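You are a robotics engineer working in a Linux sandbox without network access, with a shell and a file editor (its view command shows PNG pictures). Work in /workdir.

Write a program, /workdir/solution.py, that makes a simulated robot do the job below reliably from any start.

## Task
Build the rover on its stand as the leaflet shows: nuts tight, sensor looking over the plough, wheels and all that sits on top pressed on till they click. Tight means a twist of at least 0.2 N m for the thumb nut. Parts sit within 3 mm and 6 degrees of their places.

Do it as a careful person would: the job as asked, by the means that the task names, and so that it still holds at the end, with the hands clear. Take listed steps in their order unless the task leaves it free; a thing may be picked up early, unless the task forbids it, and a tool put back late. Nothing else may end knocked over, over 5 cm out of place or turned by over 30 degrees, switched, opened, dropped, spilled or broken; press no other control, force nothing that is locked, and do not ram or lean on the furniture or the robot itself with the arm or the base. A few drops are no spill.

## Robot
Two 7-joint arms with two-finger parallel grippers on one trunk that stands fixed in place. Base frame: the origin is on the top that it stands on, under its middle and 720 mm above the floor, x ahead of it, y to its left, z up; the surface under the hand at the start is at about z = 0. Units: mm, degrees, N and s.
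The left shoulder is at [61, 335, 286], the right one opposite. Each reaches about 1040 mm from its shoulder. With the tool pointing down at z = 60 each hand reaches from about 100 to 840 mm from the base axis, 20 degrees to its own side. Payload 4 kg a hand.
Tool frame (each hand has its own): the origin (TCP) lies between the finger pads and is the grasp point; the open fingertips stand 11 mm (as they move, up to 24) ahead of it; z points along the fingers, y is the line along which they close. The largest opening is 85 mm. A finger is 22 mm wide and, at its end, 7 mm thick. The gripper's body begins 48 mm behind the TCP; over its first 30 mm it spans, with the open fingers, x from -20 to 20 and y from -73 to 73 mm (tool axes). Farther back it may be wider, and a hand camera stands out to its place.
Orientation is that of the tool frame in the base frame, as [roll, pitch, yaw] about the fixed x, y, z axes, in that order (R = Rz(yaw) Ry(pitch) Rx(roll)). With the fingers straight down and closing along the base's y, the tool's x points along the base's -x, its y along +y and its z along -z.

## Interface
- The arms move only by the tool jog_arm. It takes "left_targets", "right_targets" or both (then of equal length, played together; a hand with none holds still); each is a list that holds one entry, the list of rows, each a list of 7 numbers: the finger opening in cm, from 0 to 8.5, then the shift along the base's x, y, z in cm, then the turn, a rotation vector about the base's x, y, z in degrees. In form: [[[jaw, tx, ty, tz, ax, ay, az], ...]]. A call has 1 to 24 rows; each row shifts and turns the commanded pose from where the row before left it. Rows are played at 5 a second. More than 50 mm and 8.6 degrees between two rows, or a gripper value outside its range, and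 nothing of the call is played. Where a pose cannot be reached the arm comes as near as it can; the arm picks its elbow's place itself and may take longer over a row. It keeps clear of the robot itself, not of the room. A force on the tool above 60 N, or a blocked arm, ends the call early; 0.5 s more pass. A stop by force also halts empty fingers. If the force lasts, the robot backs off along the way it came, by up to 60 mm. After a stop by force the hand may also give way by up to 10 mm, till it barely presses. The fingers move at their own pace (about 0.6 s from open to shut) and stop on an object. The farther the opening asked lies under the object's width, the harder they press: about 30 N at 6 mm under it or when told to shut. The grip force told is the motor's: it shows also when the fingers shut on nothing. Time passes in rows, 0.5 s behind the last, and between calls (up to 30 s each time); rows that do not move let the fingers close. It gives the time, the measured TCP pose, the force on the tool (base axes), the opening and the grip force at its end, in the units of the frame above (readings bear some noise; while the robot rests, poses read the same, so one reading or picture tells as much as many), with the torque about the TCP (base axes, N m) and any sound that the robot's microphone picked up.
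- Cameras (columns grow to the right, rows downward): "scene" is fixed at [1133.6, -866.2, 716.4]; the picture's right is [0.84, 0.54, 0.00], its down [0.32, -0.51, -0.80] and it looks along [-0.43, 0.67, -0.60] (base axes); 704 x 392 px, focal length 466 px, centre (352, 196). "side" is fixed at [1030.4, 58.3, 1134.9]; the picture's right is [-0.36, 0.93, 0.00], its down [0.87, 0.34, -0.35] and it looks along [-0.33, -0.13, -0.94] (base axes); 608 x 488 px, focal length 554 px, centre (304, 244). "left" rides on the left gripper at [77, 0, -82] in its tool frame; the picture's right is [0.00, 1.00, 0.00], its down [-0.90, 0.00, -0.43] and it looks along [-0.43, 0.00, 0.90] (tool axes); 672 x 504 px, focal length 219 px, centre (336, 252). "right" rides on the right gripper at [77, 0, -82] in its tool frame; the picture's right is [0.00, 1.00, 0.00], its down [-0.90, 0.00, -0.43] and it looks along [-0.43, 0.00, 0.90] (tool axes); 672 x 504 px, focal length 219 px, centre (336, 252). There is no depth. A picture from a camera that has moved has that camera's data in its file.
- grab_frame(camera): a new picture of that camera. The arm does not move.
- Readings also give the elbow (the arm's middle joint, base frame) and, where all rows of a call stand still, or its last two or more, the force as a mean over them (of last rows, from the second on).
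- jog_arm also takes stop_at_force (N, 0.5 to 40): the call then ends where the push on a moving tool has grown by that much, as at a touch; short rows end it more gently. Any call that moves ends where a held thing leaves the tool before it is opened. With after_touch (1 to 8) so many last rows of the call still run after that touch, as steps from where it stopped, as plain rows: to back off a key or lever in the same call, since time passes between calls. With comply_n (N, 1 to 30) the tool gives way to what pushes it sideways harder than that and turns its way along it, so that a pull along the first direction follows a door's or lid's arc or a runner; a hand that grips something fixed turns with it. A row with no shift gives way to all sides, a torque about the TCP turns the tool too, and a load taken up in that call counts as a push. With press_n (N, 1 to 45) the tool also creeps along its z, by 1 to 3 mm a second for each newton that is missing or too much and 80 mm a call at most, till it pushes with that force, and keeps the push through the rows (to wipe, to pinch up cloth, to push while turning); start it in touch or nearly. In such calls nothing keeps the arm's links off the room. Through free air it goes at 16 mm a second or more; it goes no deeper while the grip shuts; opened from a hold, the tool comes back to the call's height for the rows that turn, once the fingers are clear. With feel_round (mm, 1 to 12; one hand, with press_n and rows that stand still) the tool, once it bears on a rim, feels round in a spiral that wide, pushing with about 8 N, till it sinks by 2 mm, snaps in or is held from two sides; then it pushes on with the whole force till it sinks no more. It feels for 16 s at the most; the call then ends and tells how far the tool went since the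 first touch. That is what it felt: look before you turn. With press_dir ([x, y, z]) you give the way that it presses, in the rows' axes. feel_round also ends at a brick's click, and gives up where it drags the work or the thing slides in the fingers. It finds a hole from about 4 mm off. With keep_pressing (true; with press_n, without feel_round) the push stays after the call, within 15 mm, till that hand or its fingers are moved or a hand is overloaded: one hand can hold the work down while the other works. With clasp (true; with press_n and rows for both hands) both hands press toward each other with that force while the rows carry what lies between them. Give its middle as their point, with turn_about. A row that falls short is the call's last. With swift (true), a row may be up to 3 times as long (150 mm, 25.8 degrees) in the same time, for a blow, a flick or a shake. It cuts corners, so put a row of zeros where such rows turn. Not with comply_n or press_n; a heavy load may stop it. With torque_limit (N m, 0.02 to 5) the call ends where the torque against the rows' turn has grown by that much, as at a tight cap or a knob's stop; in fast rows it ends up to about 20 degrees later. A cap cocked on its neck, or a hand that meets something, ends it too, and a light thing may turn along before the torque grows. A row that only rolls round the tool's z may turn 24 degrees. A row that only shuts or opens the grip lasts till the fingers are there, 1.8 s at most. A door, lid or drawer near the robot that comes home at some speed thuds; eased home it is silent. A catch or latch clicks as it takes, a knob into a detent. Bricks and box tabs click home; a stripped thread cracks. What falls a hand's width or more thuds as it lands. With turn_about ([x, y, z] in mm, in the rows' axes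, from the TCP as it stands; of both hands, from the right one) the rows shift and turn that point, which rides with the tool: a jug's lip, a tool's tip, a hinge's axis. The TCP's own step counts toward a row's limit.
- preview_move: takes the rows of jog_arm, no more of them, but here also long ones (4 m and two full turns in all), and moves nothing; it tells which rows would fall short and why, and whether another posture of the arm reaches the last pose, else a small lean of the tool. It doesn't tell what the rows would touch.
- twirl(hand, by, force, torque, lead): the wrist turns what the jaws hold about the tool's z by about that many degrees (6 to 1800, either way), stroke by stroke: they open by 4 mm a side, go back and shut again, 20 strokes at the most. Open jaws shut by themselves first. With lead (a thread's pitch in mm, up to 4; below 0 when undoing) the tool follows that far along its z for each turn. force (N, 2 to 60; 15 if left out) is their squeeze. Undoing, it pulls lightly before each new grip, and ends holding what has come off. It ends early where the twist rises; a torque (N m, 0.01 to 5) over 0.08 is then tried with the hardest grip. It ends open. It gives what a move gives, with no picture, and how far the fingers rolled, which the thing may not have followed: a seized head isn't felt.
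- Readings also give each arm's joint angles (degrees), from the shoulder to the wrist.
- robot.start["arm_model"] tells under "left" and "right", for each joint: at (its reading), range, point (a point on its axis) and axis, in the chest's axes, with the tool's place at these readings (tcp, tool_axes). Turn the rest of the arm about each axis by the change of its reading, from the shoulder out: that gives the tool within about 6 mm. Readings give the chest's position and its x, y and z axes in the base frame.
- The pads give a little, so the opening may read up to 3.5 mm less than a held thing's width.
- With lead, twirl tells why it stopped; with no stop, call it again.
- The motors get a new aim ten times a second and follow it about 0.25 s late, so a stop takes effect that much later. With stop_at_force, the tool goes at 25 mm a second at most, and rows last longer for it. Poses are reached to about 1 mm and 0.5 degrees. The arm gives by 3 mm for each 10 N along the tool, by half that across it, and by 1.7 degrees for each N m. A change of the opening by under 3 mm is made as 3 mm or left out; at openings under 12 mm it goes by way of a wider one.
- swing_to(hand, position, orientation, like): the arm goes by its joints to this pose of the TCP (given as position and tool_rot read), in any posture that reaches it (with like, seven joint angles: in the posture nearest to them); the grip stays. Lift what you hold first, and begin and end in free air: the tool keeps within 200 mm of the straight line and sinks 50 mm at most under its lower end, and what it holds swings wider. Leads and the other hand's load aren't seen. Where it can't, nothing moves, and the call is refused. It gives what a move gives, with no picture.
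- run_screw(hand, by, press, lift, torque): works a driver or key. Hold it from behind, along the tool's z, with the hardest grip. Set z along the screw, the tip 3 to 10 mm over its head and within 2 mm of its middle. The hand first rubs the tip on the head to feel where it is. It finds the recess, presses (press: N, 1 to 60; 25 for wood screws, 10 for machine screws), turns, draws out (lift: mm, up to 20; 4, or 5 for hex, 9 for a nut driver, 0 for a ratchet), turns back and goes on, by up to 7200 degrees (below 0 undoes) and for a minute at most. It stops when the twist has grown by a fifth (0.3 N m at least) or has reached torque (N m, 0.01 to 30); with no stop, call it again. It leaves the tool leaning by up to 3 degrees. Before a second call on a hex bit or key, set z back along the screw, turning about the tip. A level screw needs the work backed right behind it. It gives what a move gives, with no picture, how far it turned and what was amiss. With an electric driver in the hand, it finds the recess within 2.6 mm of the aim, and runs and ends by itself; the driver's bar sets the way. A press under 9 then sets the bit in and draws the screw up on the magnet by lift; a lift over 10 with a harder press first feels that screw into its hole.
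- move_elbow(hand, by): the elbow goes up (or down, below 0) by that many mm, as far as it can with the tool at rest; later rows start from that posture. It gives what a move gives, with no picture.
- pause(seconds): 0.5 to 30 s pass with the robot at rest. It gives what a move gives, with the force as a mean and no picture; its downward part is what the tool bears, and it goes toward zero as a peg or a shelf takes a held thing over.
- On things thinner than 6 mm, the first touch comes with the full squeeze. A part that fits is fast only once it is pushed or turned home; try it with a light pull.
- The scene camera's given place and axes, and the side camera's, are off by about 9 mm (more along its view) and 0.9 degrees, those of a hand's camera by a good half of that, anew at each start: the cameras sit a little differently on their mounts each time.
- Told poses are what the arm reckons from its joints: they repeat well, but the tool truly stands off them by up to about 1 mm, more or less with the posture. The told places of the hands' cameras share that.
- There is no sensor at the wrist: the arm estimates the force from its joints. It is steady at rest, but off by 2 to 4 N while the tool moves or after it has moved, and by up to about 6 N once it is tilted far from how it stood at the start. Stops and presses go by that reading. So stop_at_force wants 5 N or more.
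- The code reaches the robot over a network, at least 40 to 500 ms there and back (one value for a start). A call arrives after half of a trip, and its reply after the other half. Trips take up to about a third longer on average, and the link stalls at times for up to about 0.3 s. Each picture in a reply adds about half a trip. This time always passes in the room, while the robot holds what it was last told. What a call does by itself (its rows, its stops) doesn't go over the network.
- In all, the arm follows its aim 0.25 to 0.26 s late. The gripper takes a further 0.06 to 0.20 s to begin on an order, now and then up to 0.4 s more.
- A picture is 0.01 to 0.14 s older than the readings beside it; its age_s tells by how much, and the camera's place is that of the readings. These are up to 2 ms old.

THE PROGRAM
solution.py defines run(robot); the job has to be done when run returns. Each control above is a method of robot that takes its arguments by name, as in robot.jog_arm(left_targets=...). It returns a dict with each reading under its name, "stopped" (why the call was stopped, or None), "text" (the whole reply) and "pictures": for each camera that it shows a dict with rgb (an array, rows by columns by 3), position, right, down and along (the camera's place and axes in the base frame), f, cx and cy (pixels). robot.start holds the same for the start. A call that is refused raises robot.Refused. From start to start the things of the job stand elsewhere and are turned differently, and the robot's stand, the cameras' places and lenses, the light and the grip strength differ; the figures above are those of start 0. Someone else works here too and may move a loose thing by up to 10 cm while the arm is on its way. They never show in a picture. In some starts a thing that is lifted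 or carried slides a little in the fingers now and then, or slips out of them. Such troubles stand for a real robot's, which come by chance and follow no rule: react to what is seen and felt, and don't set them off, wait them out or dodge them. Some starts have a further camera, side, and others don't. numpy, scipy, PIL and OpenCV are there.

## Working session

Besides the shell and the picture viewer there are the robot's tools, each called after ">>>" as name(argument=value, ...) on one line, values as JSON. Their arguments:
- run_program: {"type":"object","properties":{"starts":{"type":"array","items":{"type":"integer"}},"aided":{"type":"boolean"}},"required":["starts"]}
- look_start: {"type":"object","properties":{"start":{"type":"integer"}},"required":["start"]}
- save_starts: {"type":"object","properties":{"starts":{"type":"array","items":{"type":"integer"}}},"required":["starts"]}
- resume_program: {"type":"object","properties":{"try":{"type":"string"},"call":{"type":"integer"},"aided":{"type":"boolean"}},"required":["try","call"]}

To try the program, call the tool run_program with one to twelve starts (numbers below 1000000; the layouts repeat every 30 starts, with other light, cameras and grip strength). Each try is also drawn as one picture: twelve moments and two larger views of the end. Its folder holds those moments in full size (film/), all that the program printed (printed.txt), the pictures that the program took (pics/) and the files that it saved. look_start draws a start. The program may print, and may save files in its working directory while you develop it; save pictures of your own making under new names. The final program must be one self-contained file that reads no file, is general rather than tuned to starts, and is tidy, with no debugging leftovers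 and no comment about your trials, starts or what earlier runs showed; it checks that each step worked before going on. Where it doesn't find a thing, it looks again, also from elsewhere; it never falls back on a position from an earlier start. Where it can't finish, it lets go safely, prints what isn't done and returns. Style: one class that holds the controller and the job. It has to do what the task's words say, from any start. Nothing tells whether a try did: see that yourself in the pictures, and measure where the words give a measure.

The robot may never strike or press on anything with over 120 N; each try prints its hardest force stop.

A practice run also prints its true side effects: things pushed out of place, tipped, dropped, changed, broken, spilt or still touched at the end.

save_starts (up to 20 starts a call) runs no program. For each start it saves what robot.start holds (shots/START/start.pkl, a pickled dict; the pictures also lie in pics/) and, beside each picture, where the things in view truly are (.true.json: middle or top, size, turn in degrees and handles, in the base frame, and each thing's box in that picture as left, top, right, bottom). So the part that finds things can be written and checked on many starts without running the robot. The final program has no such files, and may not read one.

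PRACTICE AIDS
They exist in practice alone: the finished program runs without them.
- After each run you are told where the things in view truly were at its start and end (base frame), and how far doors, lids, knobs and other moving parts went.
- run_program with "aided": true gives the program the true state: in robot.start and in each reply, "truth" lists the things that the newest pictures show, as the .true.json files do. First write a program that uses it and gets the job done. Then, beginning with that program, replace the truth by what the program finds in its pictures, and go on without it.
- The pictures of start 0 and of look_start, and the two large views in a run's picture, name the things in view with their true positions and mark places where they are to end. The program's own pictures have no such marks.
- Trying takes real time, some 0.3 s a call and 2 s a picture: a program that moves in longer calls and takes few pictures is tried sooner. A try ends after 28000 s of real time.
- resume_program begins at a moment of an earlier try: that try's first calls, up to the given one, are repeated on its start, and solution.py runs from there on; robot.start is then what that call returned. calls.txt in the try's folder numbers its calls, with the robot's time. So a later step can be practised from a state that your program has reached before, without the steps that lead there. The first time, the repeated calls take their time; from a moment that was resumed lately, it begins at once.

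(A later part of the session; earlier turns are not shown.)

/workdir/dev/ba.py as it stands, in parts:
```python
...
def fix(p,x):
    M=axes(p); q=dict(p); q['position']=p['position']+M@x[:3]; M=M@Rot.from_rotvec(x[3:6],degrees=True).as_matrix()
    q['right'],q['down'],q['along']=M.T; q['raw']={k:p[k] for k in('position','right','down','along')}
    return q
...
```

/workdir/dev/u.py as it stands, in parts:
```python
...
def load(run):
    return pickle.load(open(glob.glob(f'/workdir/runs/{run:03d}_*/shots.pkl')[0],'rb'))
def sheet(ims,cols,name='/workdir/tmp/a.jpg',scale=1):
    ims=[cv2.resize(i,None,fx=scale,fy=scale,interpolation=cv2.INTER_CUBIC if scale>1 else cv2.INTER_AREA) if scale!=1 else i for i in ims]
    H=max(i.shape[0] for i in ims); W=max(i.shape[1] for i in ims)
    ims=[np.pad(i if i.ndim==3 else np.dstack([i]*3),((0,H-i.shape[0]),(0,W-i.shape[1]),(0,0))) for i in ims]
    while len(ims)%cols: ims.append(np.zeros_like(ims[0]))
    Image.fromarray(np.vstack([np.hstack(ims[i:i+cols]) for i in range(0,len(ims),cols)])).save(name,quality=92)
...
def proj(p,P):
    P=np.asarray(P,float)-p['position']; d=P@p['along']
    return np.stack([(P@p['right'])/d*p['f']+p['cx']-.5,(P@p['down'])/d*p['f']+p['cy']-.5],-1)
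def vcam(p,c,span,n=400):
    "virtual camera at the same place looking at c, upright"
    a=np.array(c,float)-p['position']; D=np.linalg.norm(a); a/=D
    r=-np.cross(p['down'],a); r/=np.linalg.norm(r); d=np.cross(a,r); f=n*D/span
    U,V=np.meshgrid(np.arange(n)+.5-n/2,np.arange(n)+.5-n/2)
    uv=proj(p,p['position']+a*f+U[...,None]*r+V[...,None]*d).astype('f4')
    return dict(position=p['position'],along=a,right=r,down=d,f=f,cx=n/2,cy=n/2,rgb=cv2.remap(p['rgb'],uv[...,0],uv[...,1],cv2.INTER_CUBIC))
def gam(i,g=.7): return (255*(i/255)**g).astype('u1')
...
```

>>> run_program(starts=[0,1,2,3,4,5,6,7,8,9,10,11], aided=true)

```text
start 0: the program ran to its end; ended at 64 s after 25 calls; force stops 0; side effects: none; picture: runs/013_start0/film.png
truly, at the start (base frame, mm): drive motor middle [676.0, -426.0, 16.0], turned -91.0 degrees; drive motor middle [616.0, -424.0, 16.0], turned -91.0 degrees; motor clamp middle [557.0, -326.0, 9.0], turned -8.0 degrees; drive motor middle [749.0, 113.0, 16.0], turned -95.0 degrees; drive motor middle [690.0, 118.0, 16.0], turned -95.0 degrees; motor clamp middle [598.0, 101.0, 9.0], turned -171.0 degrees; rover battery middle [625.0, -567.0, 13.0], turned 72.0 degrees; thumb nut middle [587.0, -259.0, 8.0], turned -123.0 degrees; thumb nut middle [580.0, -46.0, 8.0], turned 69.0 degrees; rover wheel middle [795.0, -345.0, 33.0], turned 88.0 degrees; rover wheel middle [747.0, 2.0, 33.0], turned 95.0 degrees; rover wheel middle [701.0, -343.0, 33.0], turned 88.0 degrees; rover wheel middle [653.0, -6.0, 33.0], turned 95.0 degrees; deck middle [458.0, -431.0, 8.0], turned -161.0 degrees; controller middle [847.0, -53.0, 12.0], turned 21.0 degrees; plough middle [471.0, 300.0, 14.0], turned -40.0 degrees
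truly, at the end (base frame, mm): drive motor middle [676.0, -426.0, 16.0], turned -91.0 degrees; drive motor middle [616.0, -424.0, 16.0], turned -91.0 degrees; motor clamp middle [557.0, -326.0, 9.0], turned -8.0 degrees; drive motor middle [749.0, 113.0, 16.0], turned -95.0 degrees; drive motor middle [690.0, 118.0, 16.0], turned -95.0 degrees; motor clamp middle [598.0, 101.0, 9.0], turned -171.0 degrees; rover battery middle [625.0, -567.0, 13.0], turned 72.0 degrees; thumb nut middle [587.0, -259.0, 8.0], turned -123.0 degrees; thumb nut middle [580.0, -46.0, 8.0], turned 69.0 degrees; rover wheel middle [795.0, -345.0, 33.0], turned 88.0 degrees; rover wheel middle [747.0, 2.0, 33.0], turned 95.0 degrees; rover wheel middle [701.0, -343.0, 33.0], turned 88.0 degrees; rover wheel middle [653.0, -6.0, 33.0], turned 95.0 degrees; deck middle [458.0, -431.0, 8.0], turned -161.0 degrees; controller middle [847.0, -53.0, 12.0], turned 21.0 degrees; plough middle [471.0, 300.0, 14.0], turned -40.0 degrees
began 09:33:22
52 64.2 []

start 1: the program ran to its end; ended at 63 s after 25 calls; force stops 0; side effects: none; picture: runs/013_start1/film.png
truly, at the start (base frame, mm): drive motor middle [814.0, -441.0, 16.0], turned -85.0 degrees; drive motor middle [754.0, -446.0, 16.0], turned -85.0 degrees; motor clamp middle [507.0, -333.0, 9.0], turned -162.0 degrees; drive motor middle [713.0, 87.0, 16.0], turned -93.0 degrees; drive motor middle [653.0, 90.0, 16.0], turned -93.0 degrees; motor clamp middle [454.0, -87.0, 9.0], turned -170.0 degrees; rover battery middle [762.0, -615.0, 13.0], turned -97.0 degrees; thumb nut middle [425.0, -396.0, 8.0], turned -157.0 degrees; thumb nut middle [436.0, -198.0, 8.0], turned -114.0 degrees; rover wheel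 middle [756.0, -353.0, 33.0], turned 81.0 degrees; rover wheel middle [666.0, -9.0, 33.0], turned 92.0 degrees; rover wheel middle [663.0, -339.0, 33.0], turned 81.0 degrees; rover wheel middle [572.0, -11.0, 33.0], turned 92.0 degrees; deck middle [533.0, -595.0, 8.0], turned 43.0 degrees; controller middle [812.0, 62.0, 12.0], turned 100.0 degrees; plough middle [437.0, 197.0, 17.0], turned 75.0 degrees
truly, at the end (base frame, mm): drive motor middle [814.0, -441.0, 16.0], turned -85.0 degrees; drive motor middle [754.0, -446.0, 16.0], turned -85.0 degrees; motor clamp middle [507.0, -333.0, 9.0], turned -162.0 degrees; drive motor middle [713.0, 87.0, 16.0], turned -93.0 degrees; drive motor middle [653.0, 90.0, 16.0], turned -93.0 degrees; motor clamp middle [454.0, -87.0, 9.0], turned -170.0 degrees; rover battery middle [762.0, -615.0, 13.0], turned -97.0 degrees; thumb nut middle [425.0, -396.0, 8.0], turned -157.0 degrees; thumb nut middle [436.0, -198.0, 8.0], turned -114.0 degrees; rover wheel middle [756.0, -353.0, 33.0], turned 81.0 degrees; rover wheel middle [666.0, -9.0, 33.0], turned 92.0 degrees; rover wheel middle [663.0, -339.0, 33.0], turned 81.0 degrees; rover wheel middle [572.0, -11.0, 33.0], turned 92.0 degrees; deck middle [533.0, -595.0, 8.0], turned 43.0 degrees; controller middle [812.0, 62.0, 12.0], turned 100.0 degrees; plough middle [437.0, 197.0, 17.0], turned 75.0 degrees
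began 09:33:17
53 63.3 []

start 2: the program ran to its end; ended at 58 s after 25 calls; force stops 0; side effects: none; picture: runs/013_start2/film.png
truly, at the start (base frame, mm): drive motor middle [686.0, -434.0, 16.0], turned -95.0 degrees; drive motor middle [626.0, -429.0, 16.0], turned -95.0 degrees; motor clamp middle [526.0, -543.0, 9.0], turned -87.0 degrees; drive motor middle [746.0, 97.0, 16.0], turned -115.0 degrees; drive motor middle [692.0, 122.0, 16.0], turned -115.0 degrees; motor clamp middle [599.0, 119.0, 9.0], turned 131.0 degrees; rover battery middle [827.0, -147.0, 13.0], turned -180.0 degrees; thumb nut middle [521.0, -315.0, 8.0], turned 17.0 degrees; thumb nut middle [767.0, -36.0, 8.0], turned 68.0 degrees; rover wheel middle [707.0, -323.0, 33.0], turned 74.0 degrees; rover wheel middle [733.0, 15.0, 33.0], turned 90.0 degrees; rover wheel middle [616.0, -297.0, 33.0], turned 74.0 degrees; rover wheel middle [639.0, 15.0, 33.0], turned 90.0 degrees; deck middle [472.0, -412.0, 8.0], turned -171.0 degrees; controller middle [800.0, 315.0, 12.0], turned -23.0 degrees; plough middle [487.0, 52.0, 20.0], turned -98.0 degrees
truly, at the end (base frame, mm): drive motor middle [686.0, -434.0, 16.0], turned -95.0 degrees; drive motor middle [626.0, -429.0, 16.0], turned -95.0 degrees; motor clamp middle [526.0, -543.0, 9.0], turned -87.0 degrees; drive motor middle [746.0, 97.0, 16.0], turned -115.0 degrees; drive motor middle [692.0, 122.0, 16.0], turned -115.0 degrees; motor clamp middle [599.0, 119.0, 9.0], turned 131.0 degrees; rover battery middle [827.0, -147.0, 13.0], turned -180.0 degrees; thumb nut middle [521.0, -315.0, 8.0], turned 17.0 degrees; thumb nut middle [767.0, -36.0, 8.0], turned 68.0 degrees; rover wheel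 middle [707.0, -323.0, 33.0], turned 74.0 degrees; rover wheel middle [733.0, 15.0, 33.0], turned 90.0 degrees; rover wheel middle [616.0, -297.0, 33.0], turned 74.0 degrees; rover wheel middle [639.0, 15.0, 33.0], turned 90.0 degrees; deck middle [472.0, -412.0, 8.0], turned -171.0 degrees; controller middle [800.0, 315.0, 12.0], turned -23.0 degrees; plough middle [487.0, 52.0, 20.0], turned -98.0 degrees
began 09:33:46
41 57.8 []

start 3: the program ran to its end; ended at 65 s after 25 calls; force stops 0; side effects: none; picture: runs/013_start3/film.png
truly, at the start (base frame, mm): drive motor middle [814.0, -440.0, 16.0], turned -104.0 degrees; drive motor middle [756.0, -425.0, 16.0], turned -104.0 degrees; motor clamp middle [618.0, -507.0, 9.0], turned 98.0 degrees; drive motor middle [700.0, 57.0, 16.0], turned -84.0 degrees; drive motor middle [640.0, 51.0, 16.0], turned -84.0 degrees; motor clamp middle [782.0, 39.0, 9.0], turned 113.0 degrees; rover battery middle [480.0, -334.0, 13.0], turned -139.0 degrees; thumb nut middle [499.0, -498.0, 8.0], turned 145.0 degrees; thumb nut middle [442.0, -161.0, 8.0], turned -113.0 degrees; rover wheel middle [680.0, -360.0, 33.0], turned 94.0 degrees; rover wheel middle [674.0, -61.0, 33.0], turned 80.0 degrees; rover wheel middle [586.0, -367.0, 33.0], turned 94.0 degrees; rover wheel middle [581.0, -45.0, 33.0], turned 80.0 degrees; deck middle [367.0, -517.0, 8.0], turned -122.0 degrees; controller middle [797.0, -114.0, 12.0], turned -77.0 degrees; plough middle [510.0, 125.0, 21.0], turned 91.0 degrees
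truly, at the end (base frame, mm): drive motor middle [814.0, -440.0, 16.0], turned -104.0 degrees; drive motor middle [756.0, -425.0, 16.0], turned -104.0 degrees; motor clamp middle [618.0, -507.0, 9.0], turned 98.0 degrees; drive motor middle [700.0, 57.0, 16.0], turned -84.0 degrees; drive motor middle [640.0, 51.0, 16.0], turned -84.0 degrees; motor clamp middle [782.0, 39.0, 9.0], turned 113.0 degrees; rover battery middle [480.0, -334.0, 13.0], turned -139.0 degrees; thumb nut middle [499.0, -498.0, 8.0], turned 145.0 degrees; thumb nut middle [442.0, -161.0, 8.0], turned -113.0 degrees; rover wheel middle [680.0, -360.0, 33.0], turned 94.0 degrees; rover wheel middle [674.0, -61.0, 33.0], turned 80.0 degrees; rover wheel middle [586.0, -367.0, 33.0], turned 94.0 degrees; rover wheel middle [581.0, -45.0, 33.0], turned 80.0 degrees; deck middle [367.0, -517.0, 8.0], turned -122.0 degrees; controller middle [797.0, -114.0, 12.0], turned -77.0 degrees; plough middle [510.0, 125.0, 21.0], turned 91.0 degrees
began 09:33:16
52 64.7 []

start 4: the program ran to its end; ended at 59 s after 25 calls; force stops 0; side effects: none; picture: runs/013_start4/film.png
truly, at the start (base frame, mm): drive motor middle [796.0, -62.0, 16.0], turned -74.0 degrees; drive motor middle [738.0, -78.0, 16.0], turned -74.0 degrees; motor clamp middle [579.0, -84.0, 9.0], turned 84.0 degrees; drive motor middle [671.0, 483.0, 16.0], turned -81.0 degrees; drive motor middle [612.0, 473.0, 16.0], turned -81.0 degrees; motor clamp middle [422.0, 150.0, 9.0], turned 95.0 degrees; rover battery middle [553.0, -235.0, 13.0], turned 167.0 degrees; thumb nut middle [643.0, -83.0, 8.0], turned 30.0 degrees; thumb nut middle [486.0, 124.0, 8.0], turned 142.0 degrees; rover wheel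 middle [669.0, 39.0, 33.0], turned 84.0 degrees; rover wheel middle [679.0, 336.0, 33.0], turned 90.0 degrees; rover wheel middle [576.0, 48.0, 33.0], turned 84.0 degrees; rover wheel middle [585.0, 336.0, 33.0], turned 90.0 degrees; deck middle [450.0, 7.0, 8.0], turned -75.0 degrees; controller middle [802.0, 455.0, 12.0], turned 176.0 degrees; plough middle [559.0, 637.0, 20.0], turned 67.0 degrees
truly, at the end (base frame, mm): drive motor middle [796.0, -62.0, 16.0], turned -74.0 degrees; drive motor middle [738.0, -78.0, 16.0], turned -74.0 degrees; motor clamp middle [579.0, -84.0, 9.0], turned 84.0 degrees; drive motor middle [671.0, 483.0, 16.0], turned -81.0 degrees; drive motor middle [612.0, 473.0, 16.0], turned -81.0 degrees; motor clamp middle [422.0, 150.0, 9.0], turned 95.0 degrees; rover battery middle [553.0, -235.0, 13.0], turned 167.0 degrees; thumb nut middle [643.0, -83.0, 8.0], turned 30.0 degrees; thumb nut middle [486.0, 124.0, 8.0], turned 142.0 degrees; rover wheel middle [669.0, 39.0, 33.0], turned 84.0 degrees; rover wheel middle [679.0, 336.0, 33.0], turned 90.0 degrees; rover wheel middle [576.0, 48.0, 33.0], turned 84.0 degrees; rover wheel middle [585.0, 336.0, 33.0], turned 90.0 degrees; deck middle [450.0, 7.0, 8.0], turned -75.0 degrees; controller middle [802.0, 455.0, 12.0], turned 176.0 degrees; plough middle [559.0, 637.0, 20.0], turned 67.0 degrees
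began 09:33:44
42 57.8 []

start 5: the program ran to its end; ended at 65 s after 25 calls; force stops 0; side effects: none; picture: runs/013_start5/film.png
truly, at the start (base frame, mm): drive motor middle [691.0, -414.0, 16.0], turned -94.0 degrees; drive motor middle [631.0, -410.0, 16.0], turned -94.0 degrees; motor clamp middle [518.0, -544.0, 9.0], turned -9.0 degrees; drive motor middle [685.0, 124.0, 16.0], turned -113.0 degrees; drive motor middle [630.0, 148.0, 16.0], turned -113.0 degrees; motor clamp middle [778.0, 231.0, 9.0], turned 132.0 degrees; rover battery middle [764.0, -551.0, 13.0], turned -147.0 degrees; thumb nut middle [620.0, -487.0, 8.0], turned 179.0 degrees; thumb nut middle [655.0, -288.0, 8.0], turned -9.0 degrees; rover wheel middle [868.0, -271.0, 33.0], turned 96.0 degrees; rover wheel middle [718.0, -8.0, 33.0], turned 87.0 degrees; rover wheel middle [774.0, -280.0, 33.0], turned 96.0 degrees; rover wheel middle [625.0, -3.0, 33.0], turned 87.0 degrees; deck middle [405.0, -478.0, 8.0], turned 76.0 degrees; controller middle [691.0, 348.0, 12.0], turned 120.0 degrees; plough middle [520.0, 92.0, 15.0], turned 41.0 degrees
truly, at the end (base frame, mm): drive motor middle [691.0, -414.0, 16.0], turned -94.0 degrees; drive motor middle [631.0, -410.0, 16.0], turned -94.0 degrees; motor clamp middle [518.0, -544.0, 9.0], turned -9.0 degrees; drive motor middle [685.0, 124.0, 16.0], turned -113.0 degrees; drive motor middle [630.0, 148.0, 16.0], turned -113.0 degrees; motor clamp middle [778.0, 231.0, 9.0], turned 132.0 degrees; rover battery middle [764.0, -551.0, 13.0], turned -147.0 degrees; thumb nut middle [620.0, -487.0, 8.0], turned 179.0 degrees; thumb nut middle [655.0, -288.0, 8.0], turned -9.0 degrees; rover wheel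 middle [868.0, -271.0, 33.0], turned 96.0 degrees; rover wheel middle [718.0, -8.0, 33.0], turned 87.0 degrees; rover wheel middle [774.0, -280.0, 33.0], turned 96.0 degrees; rover wheel middle [625.0, -3.0, 33.0], turned 87.0 degrees; deck middle [405.0, -478.0, 8.0], turned 76.0 degrees; controller middle [691.0, 348.0, 12.0], turned 120.0 degrees; plough middle [520.0, 92.0, 15.0], turned 41.0 degrees
began 09:33:43
45 65.2 []

start 6: the program ran to its end; ended at 64 s after 25 calls; force stops 0; side effects: none; picture: runs/013_start6/film.png
truly, at the start (base frame, mm): drive motor middle [741.0, -565.0, 16.0], turned -111.0 degrees; drive motor middle [685.0, -544.0, 16.0], turned -111.0 degrees; motor clamp middle [473.0, -416.0, 9.0], turned 178.0 degrees; drive motor middle [806.0, 8.0, 16.0], turned -86.0 degrees; drive motor middle [746.0, 4.0, 16.0], turned -86.0 degrees; motor clamp middle [721.0, 171.0, 9.0], turned -169.0 degrees; rover battery middle [448.0, -680.0, 13.0], turned 112.0 degrees; thumb nut middle [382.0, -514.0, 8.0], turned -159.0 degrees; thumb nut middle [623.0, 204.0, 8.0], turned -96.0 degrees; rover wheel middle [747.0, -351.0, 33.0], turned 90.0 degrees; rover wheel middle [691.0, -124.0, 33.0], turned 80.0 degrees; rover wheel middle [653.0, -351.0, 33.0], turned 90.0 degrees; rover wheel middle [598.0, -107.0, 33.0], turned 80.0 degrees; deck middle [511.0, -553.0, 8.0], turned 24.0 degrees; controller middle [490.0, -121.0, 12.0], turned 94.0 degrees; plough middle [445.0, 40.0, 21.0], turned 82.0 degrees
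truly, at the end (base frame, mm): drive motor middle [741.0, -565.0, 16.0], turned -111.0 degrees; drive motor middle [685.0, -544.0, 16.0], turned -111.0 degrees; motor clamp middle [473.0, -416.0, 9.0], turned 178.0 degrees; drive motor middle [806.0, 8.0, 16.0], turned -86.0 degrees; drive motor middle [746.0, 4.0, 16.0], turned -86.0 degrees; motor clamp middle [721.0, 171.0, 9.0], turned -169.0 degrees; rover battery middle [448.0, -680.0, 13.0], turned 112.0 degrees; thumb nut middle [382.0, -514.0, 8.0], turned -159.0 degrees; thumb nut middle [623.0, 204.0, 8.0], turned -96.0 degrees; rover wheel middle [747.0, -351.0, 33.0], turned 90.0 degrees; rover wheel middle [691.0, -124.0, 33.0], turned 80.0 degrees; rover wheel middle [653.0, -351.0, 33.0], turned 90.0 degrees; rover wheel middle [598.0, -107.0, 33.0], turned 80.0 degrees; deck middle [511.0, -553.0, 8.0], turned 24.0 degrees; controller middle [490.0, -121.0, 12.0], turned 94.0 degrees; plough middle [445.0, 40.0, 21.0], turned 82.0 degrees
began 09:33:48
43 63.7 []

start 7: the program ran to its end; ended at 71 s after 25 calls; force stops 0; side effects: none; picture: runs/013_start7/film.png
truly, at the start (base frame, mm): drive motor middle [718.0, -456.0, 16.0], turned -91.0 degrees; drive motor middle [658.0, -455.0, 16.0], turned -91.0 degrees; motor clamp middle [807.0, -425.0, 9.0], turned -171.0 degrees; drive motor middle [687.0, 99.0, 16.0], turned -91.0 degrees; drive motor middle [627.0, 100.0, 16.0], turned -91.0 degrees; motor clamp middle [539.0, 108.0, 9.0], turned 84.0 degrees; rover battery middle [555.0, -535.0, 13.0], turned -174.0 degrees; thumb nut middle [799.0, -104.0, 8.0], turned 107.0 degrees; thumb nut middle [423.0, -221.0, 8.0], turned -101.0 degrees; rover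 wheel middle [655.0, -271.0, 33.0], turned 91.0 degrees; rover wheel middle [657.0, 16.0, 33.0], turned 88.0 degrees; rover wheel middle [562.0, -272.0, 33.0], turned 91.0 degrees; rover wheel middle [563.0, 19.0, 33.0], turned 88.0 degrees; deck middle [415.0, -436.0, 8.0], turned -28.0 degrees; controller middle [496.0, 350.0, 12.0], turned 11.0 degrees; plough middle [519.0, -44.0, 17.0], turned 2.0 degrees
truly, at the end (base frame, mm): drive motor middle [718.0, -456.0, 16.0], turned -91.0 degrees; drive motor middle [658.0, -455.0, 16.0], turned -91.0 degrees; motor clamp middle [807.0, -425.0, 9.0], turned -171.0 degrees; drive motor middle [687.0, 99.0, 16.0], turned -91.0 degrees; drive motor middle [627.0, 100.0, 16.0], turned -91.0 degrees; motor clamp middle [539.0, 108.0, 9.0], turned 84.0 degrees; rover battery middle [555.0, -535.0, 13.0], turned -174.0 degrees; thumb nut middle [799.0, -104.0, 8.0], turned 107.0 degrees; thumb nut middle [423.0, -221.0, 8.0], turned -101.0 degrees; rover wheel middle [655.0, -271.0, 33.0], turned 91.0 degrees; rover wheel middle [657.0, 16.0, 33.0], turned 88.0 degrees; rover wheel middle [562.0, -272.0, 33.0], turned 91.0 degrees; rover wheel middle [563.0, 19.0, 33.0], turned 88.0 degrees; deck middle [415.0, -436.0, 8.0], turned -28.0 degrees; controller middle [496.0, 350.0, 12.0], turned 11.0 degrees; plough middle [519.0, -44.0, 17.0], turned 2.0 degrees
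began 09:33:02
57 70.0 []

start 8: the program ran to its end; ended at 66 s after 25 calls; force stops 0; side effects: none; picture: runs/013_start8/film.png
truly, at the start (base frame, mm): drive motor middle [679.0, -452.0, 16.0], turned -82.0 degrees; drive motor middle [619.0, -459.0, 16.0], turned -82.0 degrees; motor clamp middle [508.0, -493.0, 9.0], turned -91.0 degrees; drive motor middle [615.0, 122.0, 16.0], turned -119.0 degrees; drive motor middle [563.0, 151.0, 16.0], turned -119.0 degrees; motor clamp middle [725.0, 328.0, 9.0], turned -92.0 degrees; rover battery middle [326.0, -479.0, 13.0], turned 119.0 degrees; thumb nut middle [764.0, -553.0, 8.0], turned 52.0 degrees; thumb nut middle [438.0, -250.0, 8.0], turned 94.0 degrees; rover wheel middle [573.0, -316.0, 33.0], turned 96.0 degrees; rover wheel middle [726.0, 29.0, 33.0], turned 111.0 degrees; rover wheel middle [479.0, -327.0, 33.0], turned 96.0 degrees; rover wheel middle [638.0, -4.0, 33.0], turned 111.0 degrees; deck middle [758.0, -301.0, 8.0], turned 95.0 degrees; controller middle [709.0, 212.0, 12.0], turned 53.0 degrees; plough middle [427.0, 50.0, 20.0], turned -100.0 degrees
truly, at the end (base frame, mm): drive motor middle [679.0, -452.0, 16.0], turned -82.0 degrees; drive motor middle [619.0, -459.0, 16.0], turned -82.0 degrees; motor clamp middle [508.0, -493.0, 9.0], turned -91.0 degrees; drive motor middle [615.0, 122.0, 16.0], turned -119.0 degrees; drive motor middle [563.0, 151.0, 16.0], turned -119.0 degrees; motor clamp middle [725.0, 328.0, 9.0], turned -92.0 degrees; rover battery middle [326.0, -479.0, 13.0], turned 119.0 degrees; thumb nut middle [764.0, -553.0, 8.0], turned 52.0 degrees; thumb nut middle [438.0, -250.0, 8.0], turned 94.0 degrees; rover wheel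 middle [573.0, -316.0, 33.0], turned 96.0 degrees; rover wheel middle [726.0, 29.0, 33.0], turned 111.0 degrees; rover wheel middle [479.0, -327.0, 33.0], turned 96.0 degrees; rover wheel middle [638.0, -4.0, 33.0], turned 111.0 degrees; deck middle [758.0, -301.0, 8.0], turned 95.0 degrees; controller middle [709.0, 212.0, 12.0], turned 53.0 degrees; plough middle [427.0, 50.0, 20.0], turned -100.0 degrees
began 09:33:18
51 65.3 []

start 9: the program ran to its end; ended at 64 s after 25 calls; force stops 0; side effects: none; picture: runs/013_start9/film.png
truly, at the start (base frame, mm): drive motor middle [816.0, -379.0, 16.0], turned -101.0 degrees; drive motor middle [757.0, -368.0, 16.0], turned -101.0 degrees; motor clamp middle [437.0, -258.0, 9.0], turned 84.0 degrees; drive motor middle [733.0, 42.0, 16.0], turned -90.0 degrees; drive motor middle [673.0, 42.0, 16.0], turned -90.0 degrees; motor clamp middle [794.0, 175.0, 9.0], turned 72.0 degrees; rover battery middle [609.0, -610.0, 13.0], turned 163.0 degrees; thumb nut middle [327.0, -525.0, 8.0], turned -79.0 degrees; thumb nut middle [457.0, -96.0, 8.0], turned -144.0 degrees; rover wheel middle [675.0, -424.0, 33.0], turned 70.0 degrees; rover wheel middle [722.0, -39.0, 33.0], turned 95.0 degrees; rover wheel middle [587.0, -392.0, 33.0], turned 70.0 degrees; rover wheel middle [629.0, -47.0, 33.0], turned 95.0 degrees; deck middle [458.0, -394.0, 8.0], turned 168.0 degrees; controller middle [815.0, 51.0, 12.0], turned -86.0 degrees; plough middle [495.0, 33.0, 14.0], turned -94.0 degrees
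truly, at the end (base frame, mm): drive motor middle [816.0, -379.0, 16.0], turned -101.0 degrees; drive motor middle [757.0, -368.0, 16.0], turned -101.0 degrees; motor clamp middle [437.0, -258.0, 9.0], turned 84.0 degrees; drive motor middle [733.0, 42.0, 16.0], turned -90.0 degrees; drive motor middle [673.0, 42.0, 16.0], turned -90.0 degrees; motor clamp middle [794.0, 175.0, 9.0], turned 72.0 degrees; rover battery middle [609.0, -610.0, 13.0], turned 163.0 degrees; thumb nut middle [327.0, -525.0, 8.0], turned -79.0 degrees; thumb nut middle [457.0, -96.0, 8.0], turned -144.0 degrees; rover wheel middle [675.0, -424.0, 33.0], turned 70.0 degrees; rover wheel middle [722.0, -39.0, 33.0], turned 95.0 degrees; rover wheel middle [587.0, -392.0, 33.0], turned 70.0 degrees; rover wheel middle [629.0, -47.0, 33.0], turned 95.0 degrees; deck middle [458.0, -394.0, 8.0], turned 168.0 degrees; controller middle [815.0, 51.0, 12.0], turned -86.0 degrees; plough middle [495.0, 33.0, 14.0], turned -94.0 degrees
began 09:33:02
52 63.4 []

start 10: the program ran to its end; ended at 71 s after 25 calls; force stops 0; side effects: none; picture: runs/013_start10/film.png
truly, at the start (base frame, mm): drive motor middle [729.0, -441.0, 16.0], turned -82.0 degrees; drive motor middle [670.0, -449.0, 16.0], turned -82.0 degrees; motor clamp middle [558.0, -407.0, 9.0], turned -56.0 degrees; drive motor middle [735.0, 125.0, 16.0], turned -75.0 degrees; drive motor middle [677.0, 110.0, 16.0], turned -75.0 degrees; motor clamp middle [895.0, -141.0, 9.0], turned -95.0 degrees; rover battery middle [816.0, -270.0, 13.0], turned -72.0 degrees; thumb nut middle [486.0, -378.0, 8.0], turned -64.0 degrees; thumb nut middle [464.0, -219.0, 8.0], turned -162.0 degrees; rover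 wheel middle [657.0, -280.0, 33.0], turned 78.0 degrees; rover wheel middle [690.0, 0.0, 33.0], turned 91.0 degrees; rover wheel middle [565.0, -260.0, 33.0], turned 78.0 degrees; rover wheel middle [596.0, -1.0, 33.0], turned 91.0 degrees; deck middle [445.0, -485.0, 8.0], turned 123.0 degrees; controller middle [814.0, 164.0, 12.0], turned -87.0 degrees; plough middle [467.0, 99.0, 17.0], turned -85.0 degrees
truly, at the end (base frame, mm): drive motor middle [729.0, -441.0, 16.0], turned -82.0 degrees; drive motor middle [670.0, -449.0, 16.0], turned -82.0 degrees; motor clamp middle [558.0, -407.0, 9.0], turned -56.0 degrees; drive motor middle [735.0, 125.0, 16.0], turned -75.0 degrees; drive motor middle [677.0, 110.0, 16.0], turned -75.0 degrees; motor clamp middle [895.0, -141.0, 9.0], turned -95.0 degrees; rover battery middle [816.0, -270.0, 13.0], turned -72.0 degrees; thumb nut middle [486.0, -378.0, 8.0], turned -64.0 degrees; thumb nut middle [464.0, -219.0, 8.0], turned -162.0 degrees; rover wheel middle [657.0, -280.0, 33.0], turned 78.0 degrees; rover wheel middle [690.0, 0.0, 33.0], turned 91.0 degrees; rover wheel middle [565.0, -260.0, 33.0], turned 78.0 degrees; rover wheel middle [596.0, -1.0, 33.0], turned 91.0 degrees; deck middle [445.0, -485.0, 8.0], turned 123.0 degrees; controller middle [814.0, 164.0, 12.0], turned -87.0 degrees; plough middle [467.0, 99.0, 17.0], turned -85.0 degrees
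began 09:33:02
58 70.8 []

start 11: the program ran to its end; ended at 67 s after 25 calls; force stops 0; side effects: none; picture: runs/013_start11/film.png
truly, at the start (base frame, mm): drive motor middle [646.0, -419.0, 16.0], turned -114.0 degrees; drive motor middle [591.0, -395.0, 16.0], turned -114.0 degrees; motor clamp middle [720.0, -231.0, 9.0], turned -179.0 degrees; drive motor middle [764.0, 147.0, 16.0], turned -89.0 degrees; drive motor middle [704.0, 146.0, 16.0], turned -89.0 degrees; motor clamp middle [836.0, -111.0, 9.0], turned 135.0 degrees; rover battery middle [846.0, -339.0, 13.0], turned -144.0 degrees; thumb nut middle [582.0, -482.0, 8.0], turned 152.0 degrees; thumb nut middle [882.0, 78.0, 8.0], turned -78.0 degrees; rover wheel middle [744.0, -301.0, 33.0], turned 97.0 degrees; rover wheel middle [703.0, 49.0, 33.0], turned 112.0 degrees; rover wheel middle [651.0, -313.0, 33.0], turned 97.0 degrees; rover wheel middle [616.0, 13.0, 33.0], turned 112.0 degrees; deck middle [756.0, -551.0, 8.0], turned 108.0 degrees; controller middle [749.0, 275.0, 12.0], turned -48.0 degrees; plough middle [516.0, 286.0, 14.0], turned 76.0 degrees
truly, at the end (base frame, mm): drive motor middle [646.0, -419.0, 16.0], turned -114.0 degrees; drive motor middle [591.0, -395.0, 16.0], turned -114.0 degrees; motor clamp middle [720.0, -231.0, 9.0], turned -179.0 degrees; drive motor middle [764.0, 147.0, 16.0], turned -89.0 degrees; drive motor middle [704.0, 146.0, 16.0], turned -89.0 degrees; motor clamp middle [836.0, -111.0, 9.0], turned 135.0 degrees; rover battery middle [846.0, -339.0, 13.0], turned -144.0 degrees; thumb nut middle [582.0, -482.0, 8.0], turned 152.0 degrees; thumb nut middle [882.0, 78.0, 8.0], turned -78.0 degrees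; rover wheel middle [744.0, -301.0, 33.0], turned 97.0 degrees; rover wheel middle [703.0, 49.0, 33.0], turned 112.0 degrees; rover wheel middle [651.0, -313.0, 33.0], turned 97.0 degrees; rover wheel middle [616.0, 13.0, 33.0], turned 112.0 degrees; deck middle [756.0, -551.0, 8.0], turned 108.0 degrees; controller middle [749.0, 275.0, 12.0], turned -48.0 degrees; plough middle [516.0, 286.0, 14.0], turned 76.0 degrees
began 09:33:02
57 66.8 []
```

```bash
cd /workdir; ls runs; du -sh runs; df -h . | tail -1
```

```text
002_start1
004_start0
005_start0
006_start27
007_start27
008_start27
009_start27
010_start27
011_start27
012_start27
013_start0
013_start1
013_start10
013_start11
013_start2
013_start3
013_start4
013_start5
013_start6
013_start7
013_start8
013_start9
651M	runs
/dev/vda        252G  2.3G   79G   3% /
```

```bash
cd /workdir
cd dev; python -c "
from u import *
S=pickle.load(open('../runs/013_start6/shots.pkl','rb')); sheet([s['rgb'] for s in S if s['tag']=='survey'],4,scale=.66)"
```

```text
(no output)
```

View /workdir/tmp/a.jpg

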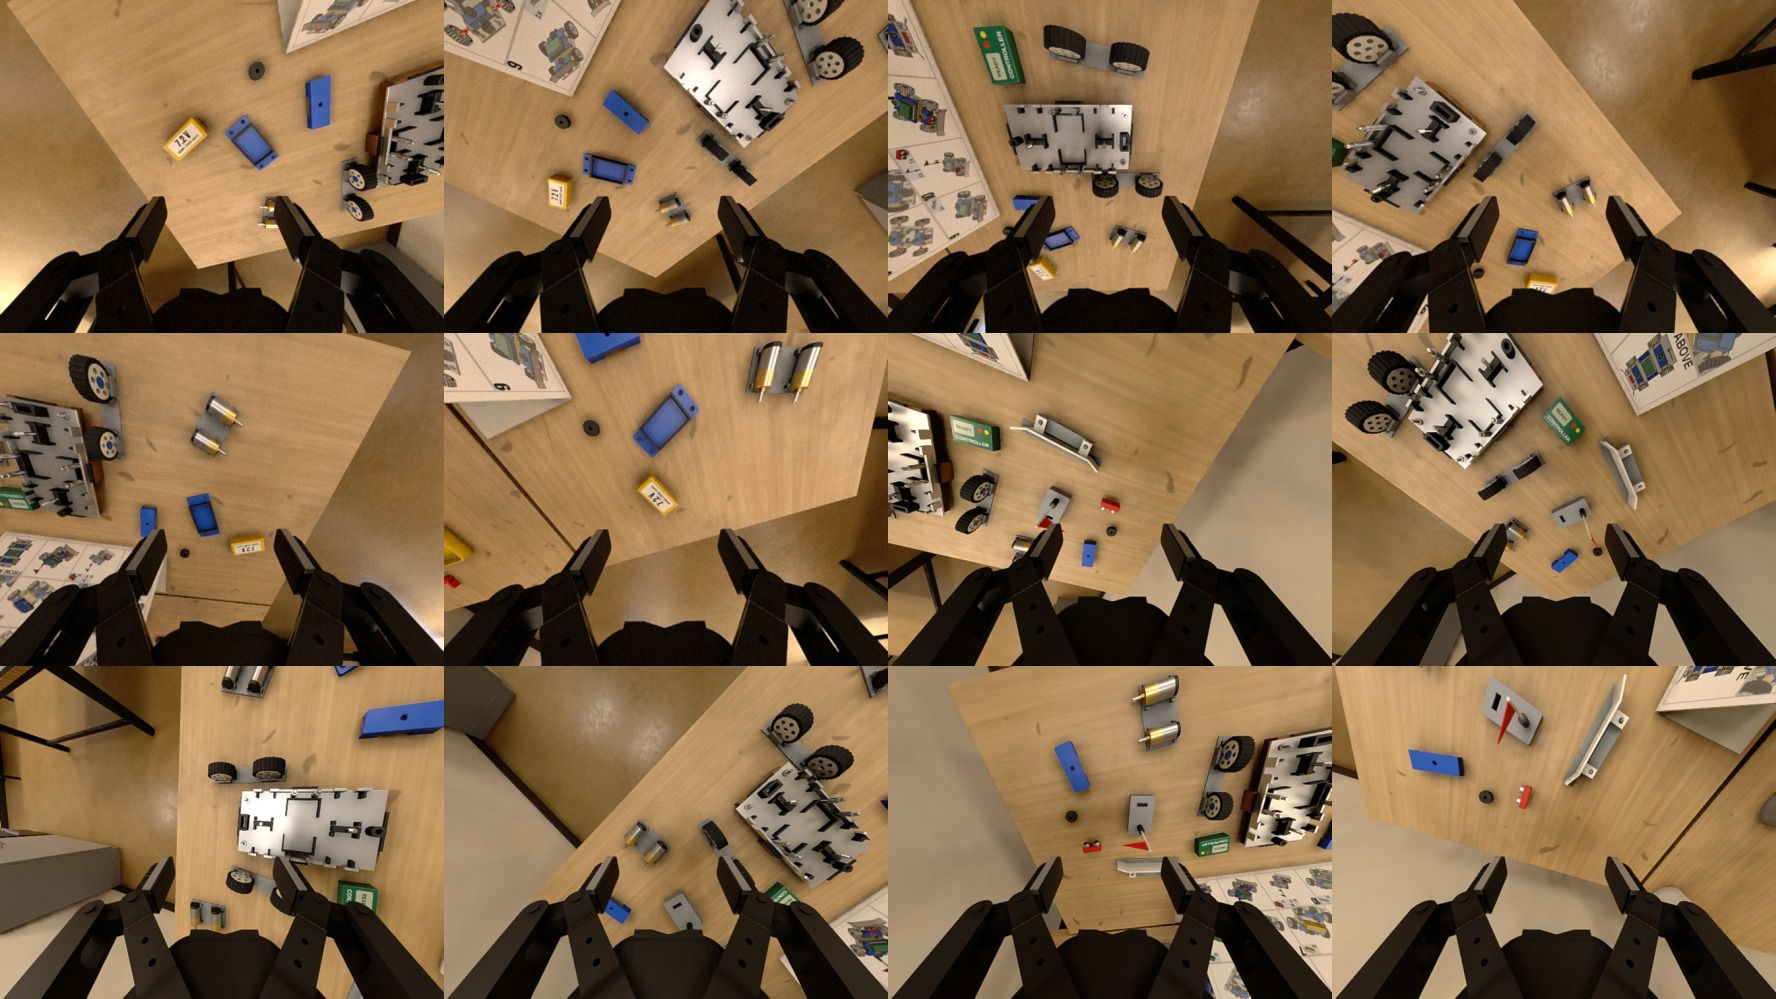

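```bash
cd /workdir; sed -n 1,75p dev/fitm.py | cut -c1-260; cat dev/dims.txt | cut -c1-900; cat dev/fit3.py | head -40 | cut -c1-260
```

```text
from u import *
from geom import *
np.set_printoptions(precision=2,suppress=True,linewidth=200)
S=pickle.load(open('S27.pkl','rb'))
GM={h:cv2.dilate((np.percentile([s['rgb'].max(2) for s in S if s['cam']==h],60,0)<80).astype('u1'),np.ones((13,13))) for h in('left','right')}
def fit(build,par,T,views,free=(0,1,5),fixed=(),Ls=(6,4,3,2,2,1.5,1.5),span=100,show=None,jit=.3,gm=None):
    par=dict(par); names=[k for k in par if k not in fixed]; p0=dict(par); off=np.zeros((len(views),3))
    for L in Ls:
        m=shape(build(NS(**par))); ms=[shape(build(NS(**{**par,k:par[k]+.01}))) for k in names]
        nu=len(names)+6+off.size; H=np.zeros((nu,nu)); g=np.zeros(nu); vis=[]; rs=[]
        for vi,p in enumerate(views):
            p=dict(p,position=p['position']-off[vi]); img=cv2.GaussianBlur(p['rgb'].astype('f4'),(0,0),.6)
            e,t,sil=samples(m,apply(np.linalg.inv(T),p['position']),1.5)
            pt=lambda m,t=t:apply(T,m.a[e]+(m.b[e]-m.a[e])*t[:,None])
            P=pt(m); uv=proj(p,P); d=proj(p,pt(m,t+.01))-uv; n=d[:,::-1]*[1,-1]/np.linalg.norm(d,axis=1,keepdims=True)
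            ok=(uv>5).all(1)&(uv<[666,498]).all(1); ui=np.clip(uv,0,[671,503]).astype(int); ok&=(GM[p['cam']] if gm is None else gm)[ui[:,1],ui[:,0]]==0
            r,mag=search(img,uv,n,L); w=ok*np.clip((mag-8)/30,0,1)/(1+(r/(L/3))**2)**2; r=np.where(w>0,r,0)
            dP=[pt(k) for k in ms]+[P+.01*a for a in np.eye(3)]+[P+np.cross(np.radians(.01)*a,P-T[:3,3]) for a in np.eye(3)]
            J=np.zeros((len(P),nu)); J[:,:len(dP)]=np.stack([((proj(p,q)-uv)*n).sum(1)*100 for q in dP],1)
            J[:,len(dP)+3*vi:len(dP)+3*vi+3]=J[:,len(names):len(names)+3]
            H+=J.T@(J*w[:,None]); g+=J.T@(w*r); vis.append((p,P[ok],w[ok])); rs.append(r[w>.05])
        pr=np.r_[np.full(len(names),.3),[1e-3 if i in free else 1e9 for i in range(6)],np.full(off.size,1/jit**2)]
        x=np.linalg.solve(H+np.diag(pr),g-pr*np.r_[[par[k]-p0[k] for k in names],np.zeros(6),off.ravel()])
        for k,v in zip(names,x): par[k]+=v
        y=x[len(names):]; T=T.copy(); T[:3,3]+=y[:3]; T[:3,:3]=Rot.from_rotvec(y[3:6],degrees=True).as_matrix()@T[:3,:3]; off+=y[6:].reshape(-1,3)
    print(build.__name__,{k:round(float(v),1) for k,v in par.items()},'\n   ',T[:3,3],Rot.from_matrix(T[:3,:3]).as_euler('xyz',degrees=True),'res',np.median(abs(np.concatenate(rs))).round(2),'off',off.std(0))
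    ims=[]
    for k in (show if show is not None else range(len(vis))):
        p,P,w=vis[k]; v=vcam(p,apply(T,(m.a.min(0)+m.a.max(0))/2),span,n=900 if span>200 else 360); im=gam(v['rgb']).copy()
        for q,ww in zip(proj(v,P),w): cv2.circle(im,(int(q[0]+.5),int(q[1]+.5)),1,(0,255,0) if ww>.2 else (255,0,255),-1)
        ims.append(im)
    return ims
pm=lambda a:(-a,a)
def chassis(p):
    o=[box(pm(p.L),pm(p.W),(p.z0,p.z))]
    for sx in(-1,1):
        x=sx*p.ax
        o+=[box((x-p.bl,x+p.bl),pm(p.bw),(p.z,p.bz)),rod(p.sr,(p.bz,p.sz),(x,0),12)]
        for sy in(-1,1):
            for s in(-1,1):
                o+=[box((x+s*p.c0,x+s*p.c1),(sy*p.bw,sy*p.ci),(p.z,p.cz)),box((x+s*p.c0,x+s*p.c1),(sy*p.co,sy*p.wi),(p.z,p.cz)),box((x+s*p.w0,x+s*p.w1),(sy*p.wi,sy*p.wo),(p.z,p.wz))]
            o+=[box((sx*p.t0,sx*p.t1),(sy*p.tg,sy*p.ti),(p.z,p.tz)),rod(p.pr,(p.z,p.pz),(sx*p.px,sy*p.py),12),rod(p.qr,(p.pz,p.qz),(sx*p.px,sy*p.py),12)]
        sy=sx
        o+=[box(pm(p.t1),(sy*p.ti,sy*p.to),(p.z,p.tz)),box(pm(p.ax-p.w1),(sy*p.ri,sy*p.wo),(p.z,p.rz)),rod(p.nr,(p.z,p.nz),(p.nx,sy*p.ny),12),rod(p.mr,(p.nz,p.mz),(p.nx,sy*p.ny),12)]
        o+=[box(pm(p.s0),(sy*p.s1,sy*p.s2),(p.s3,p.s4)),box((sx*p.s5,sx*p.s6),pm(p.s7),(p.s3,p.s4))]
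    o+=[rod(p.kr,(p.z,p.kz),(p.kx,0)),ring(p.kh,p.kz,(p.kx,0)),box((p.ex-p.el,p.ex+p.el),pm(p.ew),(p.z,p.ez)),box((p.ex-p.hl,p.ex+p.hl),pm(p.hw),(p.z,p.ez),solid=False)]
    return o
if __name__=='__main__':
    par=dict(L=110,W=61.5,z0=27,z=30,ax=62,bl=17,bw=4.5,bz=48,sr=3,sz=75,c0=13,c1=17,ci=13,cz=43,co=48,wi=58,wo=61.5,w0=6.5,w1=22,wz=46,t0=23,t1=25.5,tg=15,ti=45,to=47.5,tz=41,pr=4.5,pz=65,px=16,py=52.5,qr=3,qz=73,ri=58.5,rz=40,nr=5.5,nz=34,nx=98,ny=44,mr=3,mz
    sheet(fit(chassis,par,pose((591.7,-199.2,0)),S[:14],span=280,show=(5,9),Ls=(4,3,3,2,2,1.5,1.5)),2)
chassis {'L': 109.5, 'W': 61.6, 'z0': 26.6, 'z': 30.7, 'ax': 62.0, 'bl': 17.0, 'bw': 4.7, 'bz': 48.2, 'sr': 3.0, 'sz': 74.9, 'c0': 13.1, 'c1': 17.5, 'ci': 12.9, 'cz': 44.4, 'co': 48.1, 'wi': 58.2, 'wo': 62.0, 'w0': 5.9, 'w1': 22.0, 'wz': 47.7, 't0': 23.1, 't1': 25.7, 'tg': 16.3, 'ti': 45.1, 'to': 47.8, 'tz': 42.4, 'pr': 4.5, 'pz': 66.4, 'px': 16.0, 'py': 53.1, 'qr': 3.0, 'qz': 73.1, 'ri': 58.4, 'rz': 42.2, 'nr': 6.1, 'nz': 34.7, 'nx': 98.1, 'ny': 44.1, 'mr': 3.0, 'mz': 46.1, 'kr': 7.9, 'kz': 50.1, 'kx': -98.1, 'kh': 3.2, 'ex': 98.2, 'el': 7.8, 'ew': 15.7, 'ez': 50.1, 'hl': 4.4, 'hw': 10.8, 's0': 21.9, 's1': 62.5, 's2': 65.6, 's3': 22.2, 's4': 31.8, 's5': 109.5, 's6': 114.4, 's7': 29.9} 
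    [ 591.31 -198.98    0.  ] [-0.   -0.   -0.03] res 0.19 off [0.14 0.14 0.13]
motor {'r': 12.5, 'y0': -25.8, 'y1': -20.3, 'y2': 4.8, 'br': 3.4, 'y3': 31.6, 'sr': 1.6, 'y4': 46.1} 
    [ 753.58 -356.98   16.47] [   0.     -0.   -179.99] res 0.2 off [0.15 0.12 0.08]
clamp {'w': 17.0, 'l': 44.0, 'z1': 10.3, 'z2': 17.9, 'r': 3.8, 'w0': 12.9, 'l0': 18.6} 
    [ 454.02 -455.23    0.  ] [0.   0.   4.29] res 0.17 off [0.18 0.1  0.09]
nut {'r': 13.7, 'z0': 4.9, 'z1': 14.8, 'h': 3.4, 'r0': 7.0} 
    [ 439.1  -316.41    0.  ] [0. 0. 0.] res 0.31 off [0.06 0.09 0.03]
wheel {'r': 28.8, 'w': 10.3, 'h': 22.3, 'w2': 11.6, 'w3': 10.8, 'w4': 12.1, 'c': 7.6, 'b': 3.4} 
    [ 535.91 -360.02   33.59] [ -0.    -0.   173.11] res 0.27 off [0.1  0.31 0.09]
deck {'w': 27.2, 'l': 61.0, 'z1': 6.2, 'i': 23.8, 'o': 27.8, 'lo': 40.8, 'li': 36.6, 'z2': 14.2, 'r': 4.0, 'x': 15.9, 'y': 54.0} 
    [ 682.87 -473.3     0.  ] [  0.     0.   -31.58] res 0.18 off [0.1  0.15 0.28]
battery {'w': 21.6, 'l': 43.5, 'z0': 2.6, 'z': 24.9, 'a': 16.0, 'b': 35.4, 'z2': 26.7} 
    [ 325.44 -519.05    0.  ] [ -0.   -0.  -55.3] res 0.15 off [0.07 0.14 0.08]
ctrl {'w': 22.6, 'l': 35.4, 'z': 25.2} 
    [748.62  65.19  -0.  ] [ 0.   -0.   74.55] res 0.2 off [0.03 0.2  0.1 ]
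top [604.91 200.44 124.51] 0.2562515885707796
tip [594.76 244.87 106.5 ] 0.14030606798447903
sl [605.22 200.75  49.06] 0.665497670516333
fl [603.39 202.46  92.3 ] 0.9087720892475508
hc [581.98 193.76 117.96] 7.327284549913755
hd [682.62 244.92   1.9 ] 2.6056509456361034
he [592.57 171.87  18.36] 0.2484050522980992
h1 [485.18 151.96  13.25] 0.7303580556492543
h2 [456.07 234.95  11.77] 0.23339285258767897
c1 [425.86 266.44  40.48] 0.020276716139996143
k [442.76 237.6   37.22] 8.639832605917144
kb [423.54 240.11   6.35] 0.9211567901995426
h1 [ 0.53 43.97  0.53]
h2 [ -0.53 -43.97  -0.53]
c1 [ 30.65 -83.74  12.68]
k [ 23.62 -50.92  13.63]
kb [ 20.07 -59.7  -21.57]
sensor {'w': 6.6, 'l': 21.2, 'z0': 15.5, 'z1': 38.1, 'f0': -2.9, 'f1': 3.7, 'fl': 9.9, 'r': 7.7, 'e': 13.9, 'y': 11.8, 'z': 26.5} 
    [569.54 -51.27   0.  ] [ 0.   -0.   13.16] res 0.26 off [0.12 0.09 0.07]
plough {'t': 1.9, 'l': 58.6, 'h': 34.4, 'wx': 11.6, 'wy': 84.0, 'lx': -28.3, 'y': 43.9, 'lw': 9.0, 'z0': 14.9, 'z1': 22.4, 'r': 3.4, 'hx': -18.8} 
    [443.8  184.26   5.86] [   0.05  -34.63 -160.82] res 0.13 off [0.16 0.14 0.07]
mast {'r': 6.8, 'z0': 23.3, 'z1': 49.5, 'r2': 2.1, 'z2': 123.9, 'f0': 92.0, 'f1': 121.6, 'fy': 42.8, 'fz': 108.7} 
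    [605.16 200.22  -0.  ] [ 0.   -0.   11.72] res 0.17 off [0.12 0.09 0.17]
holder {'x0': -18.8, 'x1': 63.3, 'w': 25.8, 'z': 22.4} 
    [605.22 200.75   0.  ] [ 0.  -0.  12.8] res 0.22 off [0.15 0.22 0.23]
from fit2 import *
def f(i,c,sp,x,y):
    p=S[38+i]; raw=dict(p,**p['raw']); v=vcam(raw,c,sp,n=330)
    return p,proj(raw,raw['position']+ray(v,(x%330,y%330)))
m=lambda i,x,y:f(i,(600,215,55),150,x,y); q=lambda i,x,y:f(i,(459,190,14),190,x,y)
X={}
for n,o in dict(top=[m(14,880,746),m(15,1186,807),m(16,1448,784)],tip=[m(14,737,798),m(15,1149,698),m(16,1589,770)],sl=[m(18,160,1145),m(19,514,1175),m(20,863,1152)],fl=[m(20,862,1062),m(19,514,1068)],hc=[m(15,1127,825),m(16,1405,823),m(14,915,852)][::2],hd=[m
     h1=[q(9,1088,538),q(10,1447,431),q(8,883,562)],h2=[q(9,1239,487),q(10,1496,576),q(11,1828,555)],c1=[q(9,1316,410),q(8,768,342)],k=[q(9,1240,443),q(10,1531,600),q(8,801,385)],kb=[q(8,775,420),q(10,1558,586),q(7,408,558)]).items(): X[n]=tri(*o)[0]; print(n,
T=pose((X['h1']+X['h2'])/2,z=199.5,y=-35)
for k in ('h1','h2','c1','k','kb'): print(k,apply(np.linalg.inv(T),X[k]))
kb=apply(np.linalg.inv(T),X['kb']); c1=apply(np.linalg.inv(T),X['c1'])
T=T@pose((kb[0]-1.5,0,kb[2]))
I=fit(sensor,dict(w=6.6,l=21.3,z0=15.5,z1=38.3,f0=-3.5,f1=3.5,fl=10,r=7.5,e=14,y=11.5,z=27),pose((569.5,-51.3,0),z=13),V('sensor')+[S[4]],show=(2,4,5,6),span=70,Ls=(3,3,2,2,1.5))
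I+=fit(plough,dict(t=1.5,l=58,h=34,wx=c1[0]-kb[0]+1.5,wy=abs(c1[1]),lx=-kb[0]-7,y=44,lw=8,z0=-kb[2]-8,z1=-kb[2],r=4,hx=-kb[0]+1.5),T,V('plough'),free=range(6),span=190,show=(0,1,2,3,4,5))
I+=fit(mast,dict(r=6,z0=20,z1=50,r2=2,z2=125,f0=95,f1=123,fy=44,fz=110),pose((*X['sl'][:2],0),z=11),V('mast'),span=170,show=(0,4,5,6))
I+=fit(holder,dict(x0=-20,x1=65,w=25,z=20),pose((*X['sl'][:2],0),z=11),V('mast'),span=170,show=(4,),free=(5,))
sheet(I,5)
```

```bash
cd /workdir/dev; python -c "
from u import *
from ba import fix
X={'left':np.array([2.14,-3.21,4.93,-0.14,0.32,0]),'right':np.array([-4.83,1.22,4.72,0.50,-0.21,0.67])}
S={s['tag']:fix(s,X[s['cam']]) for s in load(12)}
Q=pickle.load(open('S27.pkl','rb'))
ims=[]
c=[629,-372,10]
for t in ('mast pressed','sensor hover','sensor placed'): ims.append(gam(vcam(S[t],c,90)['rgb']))
for c,span in (([629,-372,20],100),([470,100,10],220)):
  best=sorted([q for q in Q if 0<proj(q,c)[0]<672 and 0<proj(q,c)[1]<290],key=lambda q:np.linalg.norm(q['position']-c))[:3]
  ims+=[gam(vcam(q,c,span)['rgb']) for q in best]
sheet(ims,3)"
```

```text
(no output)
```

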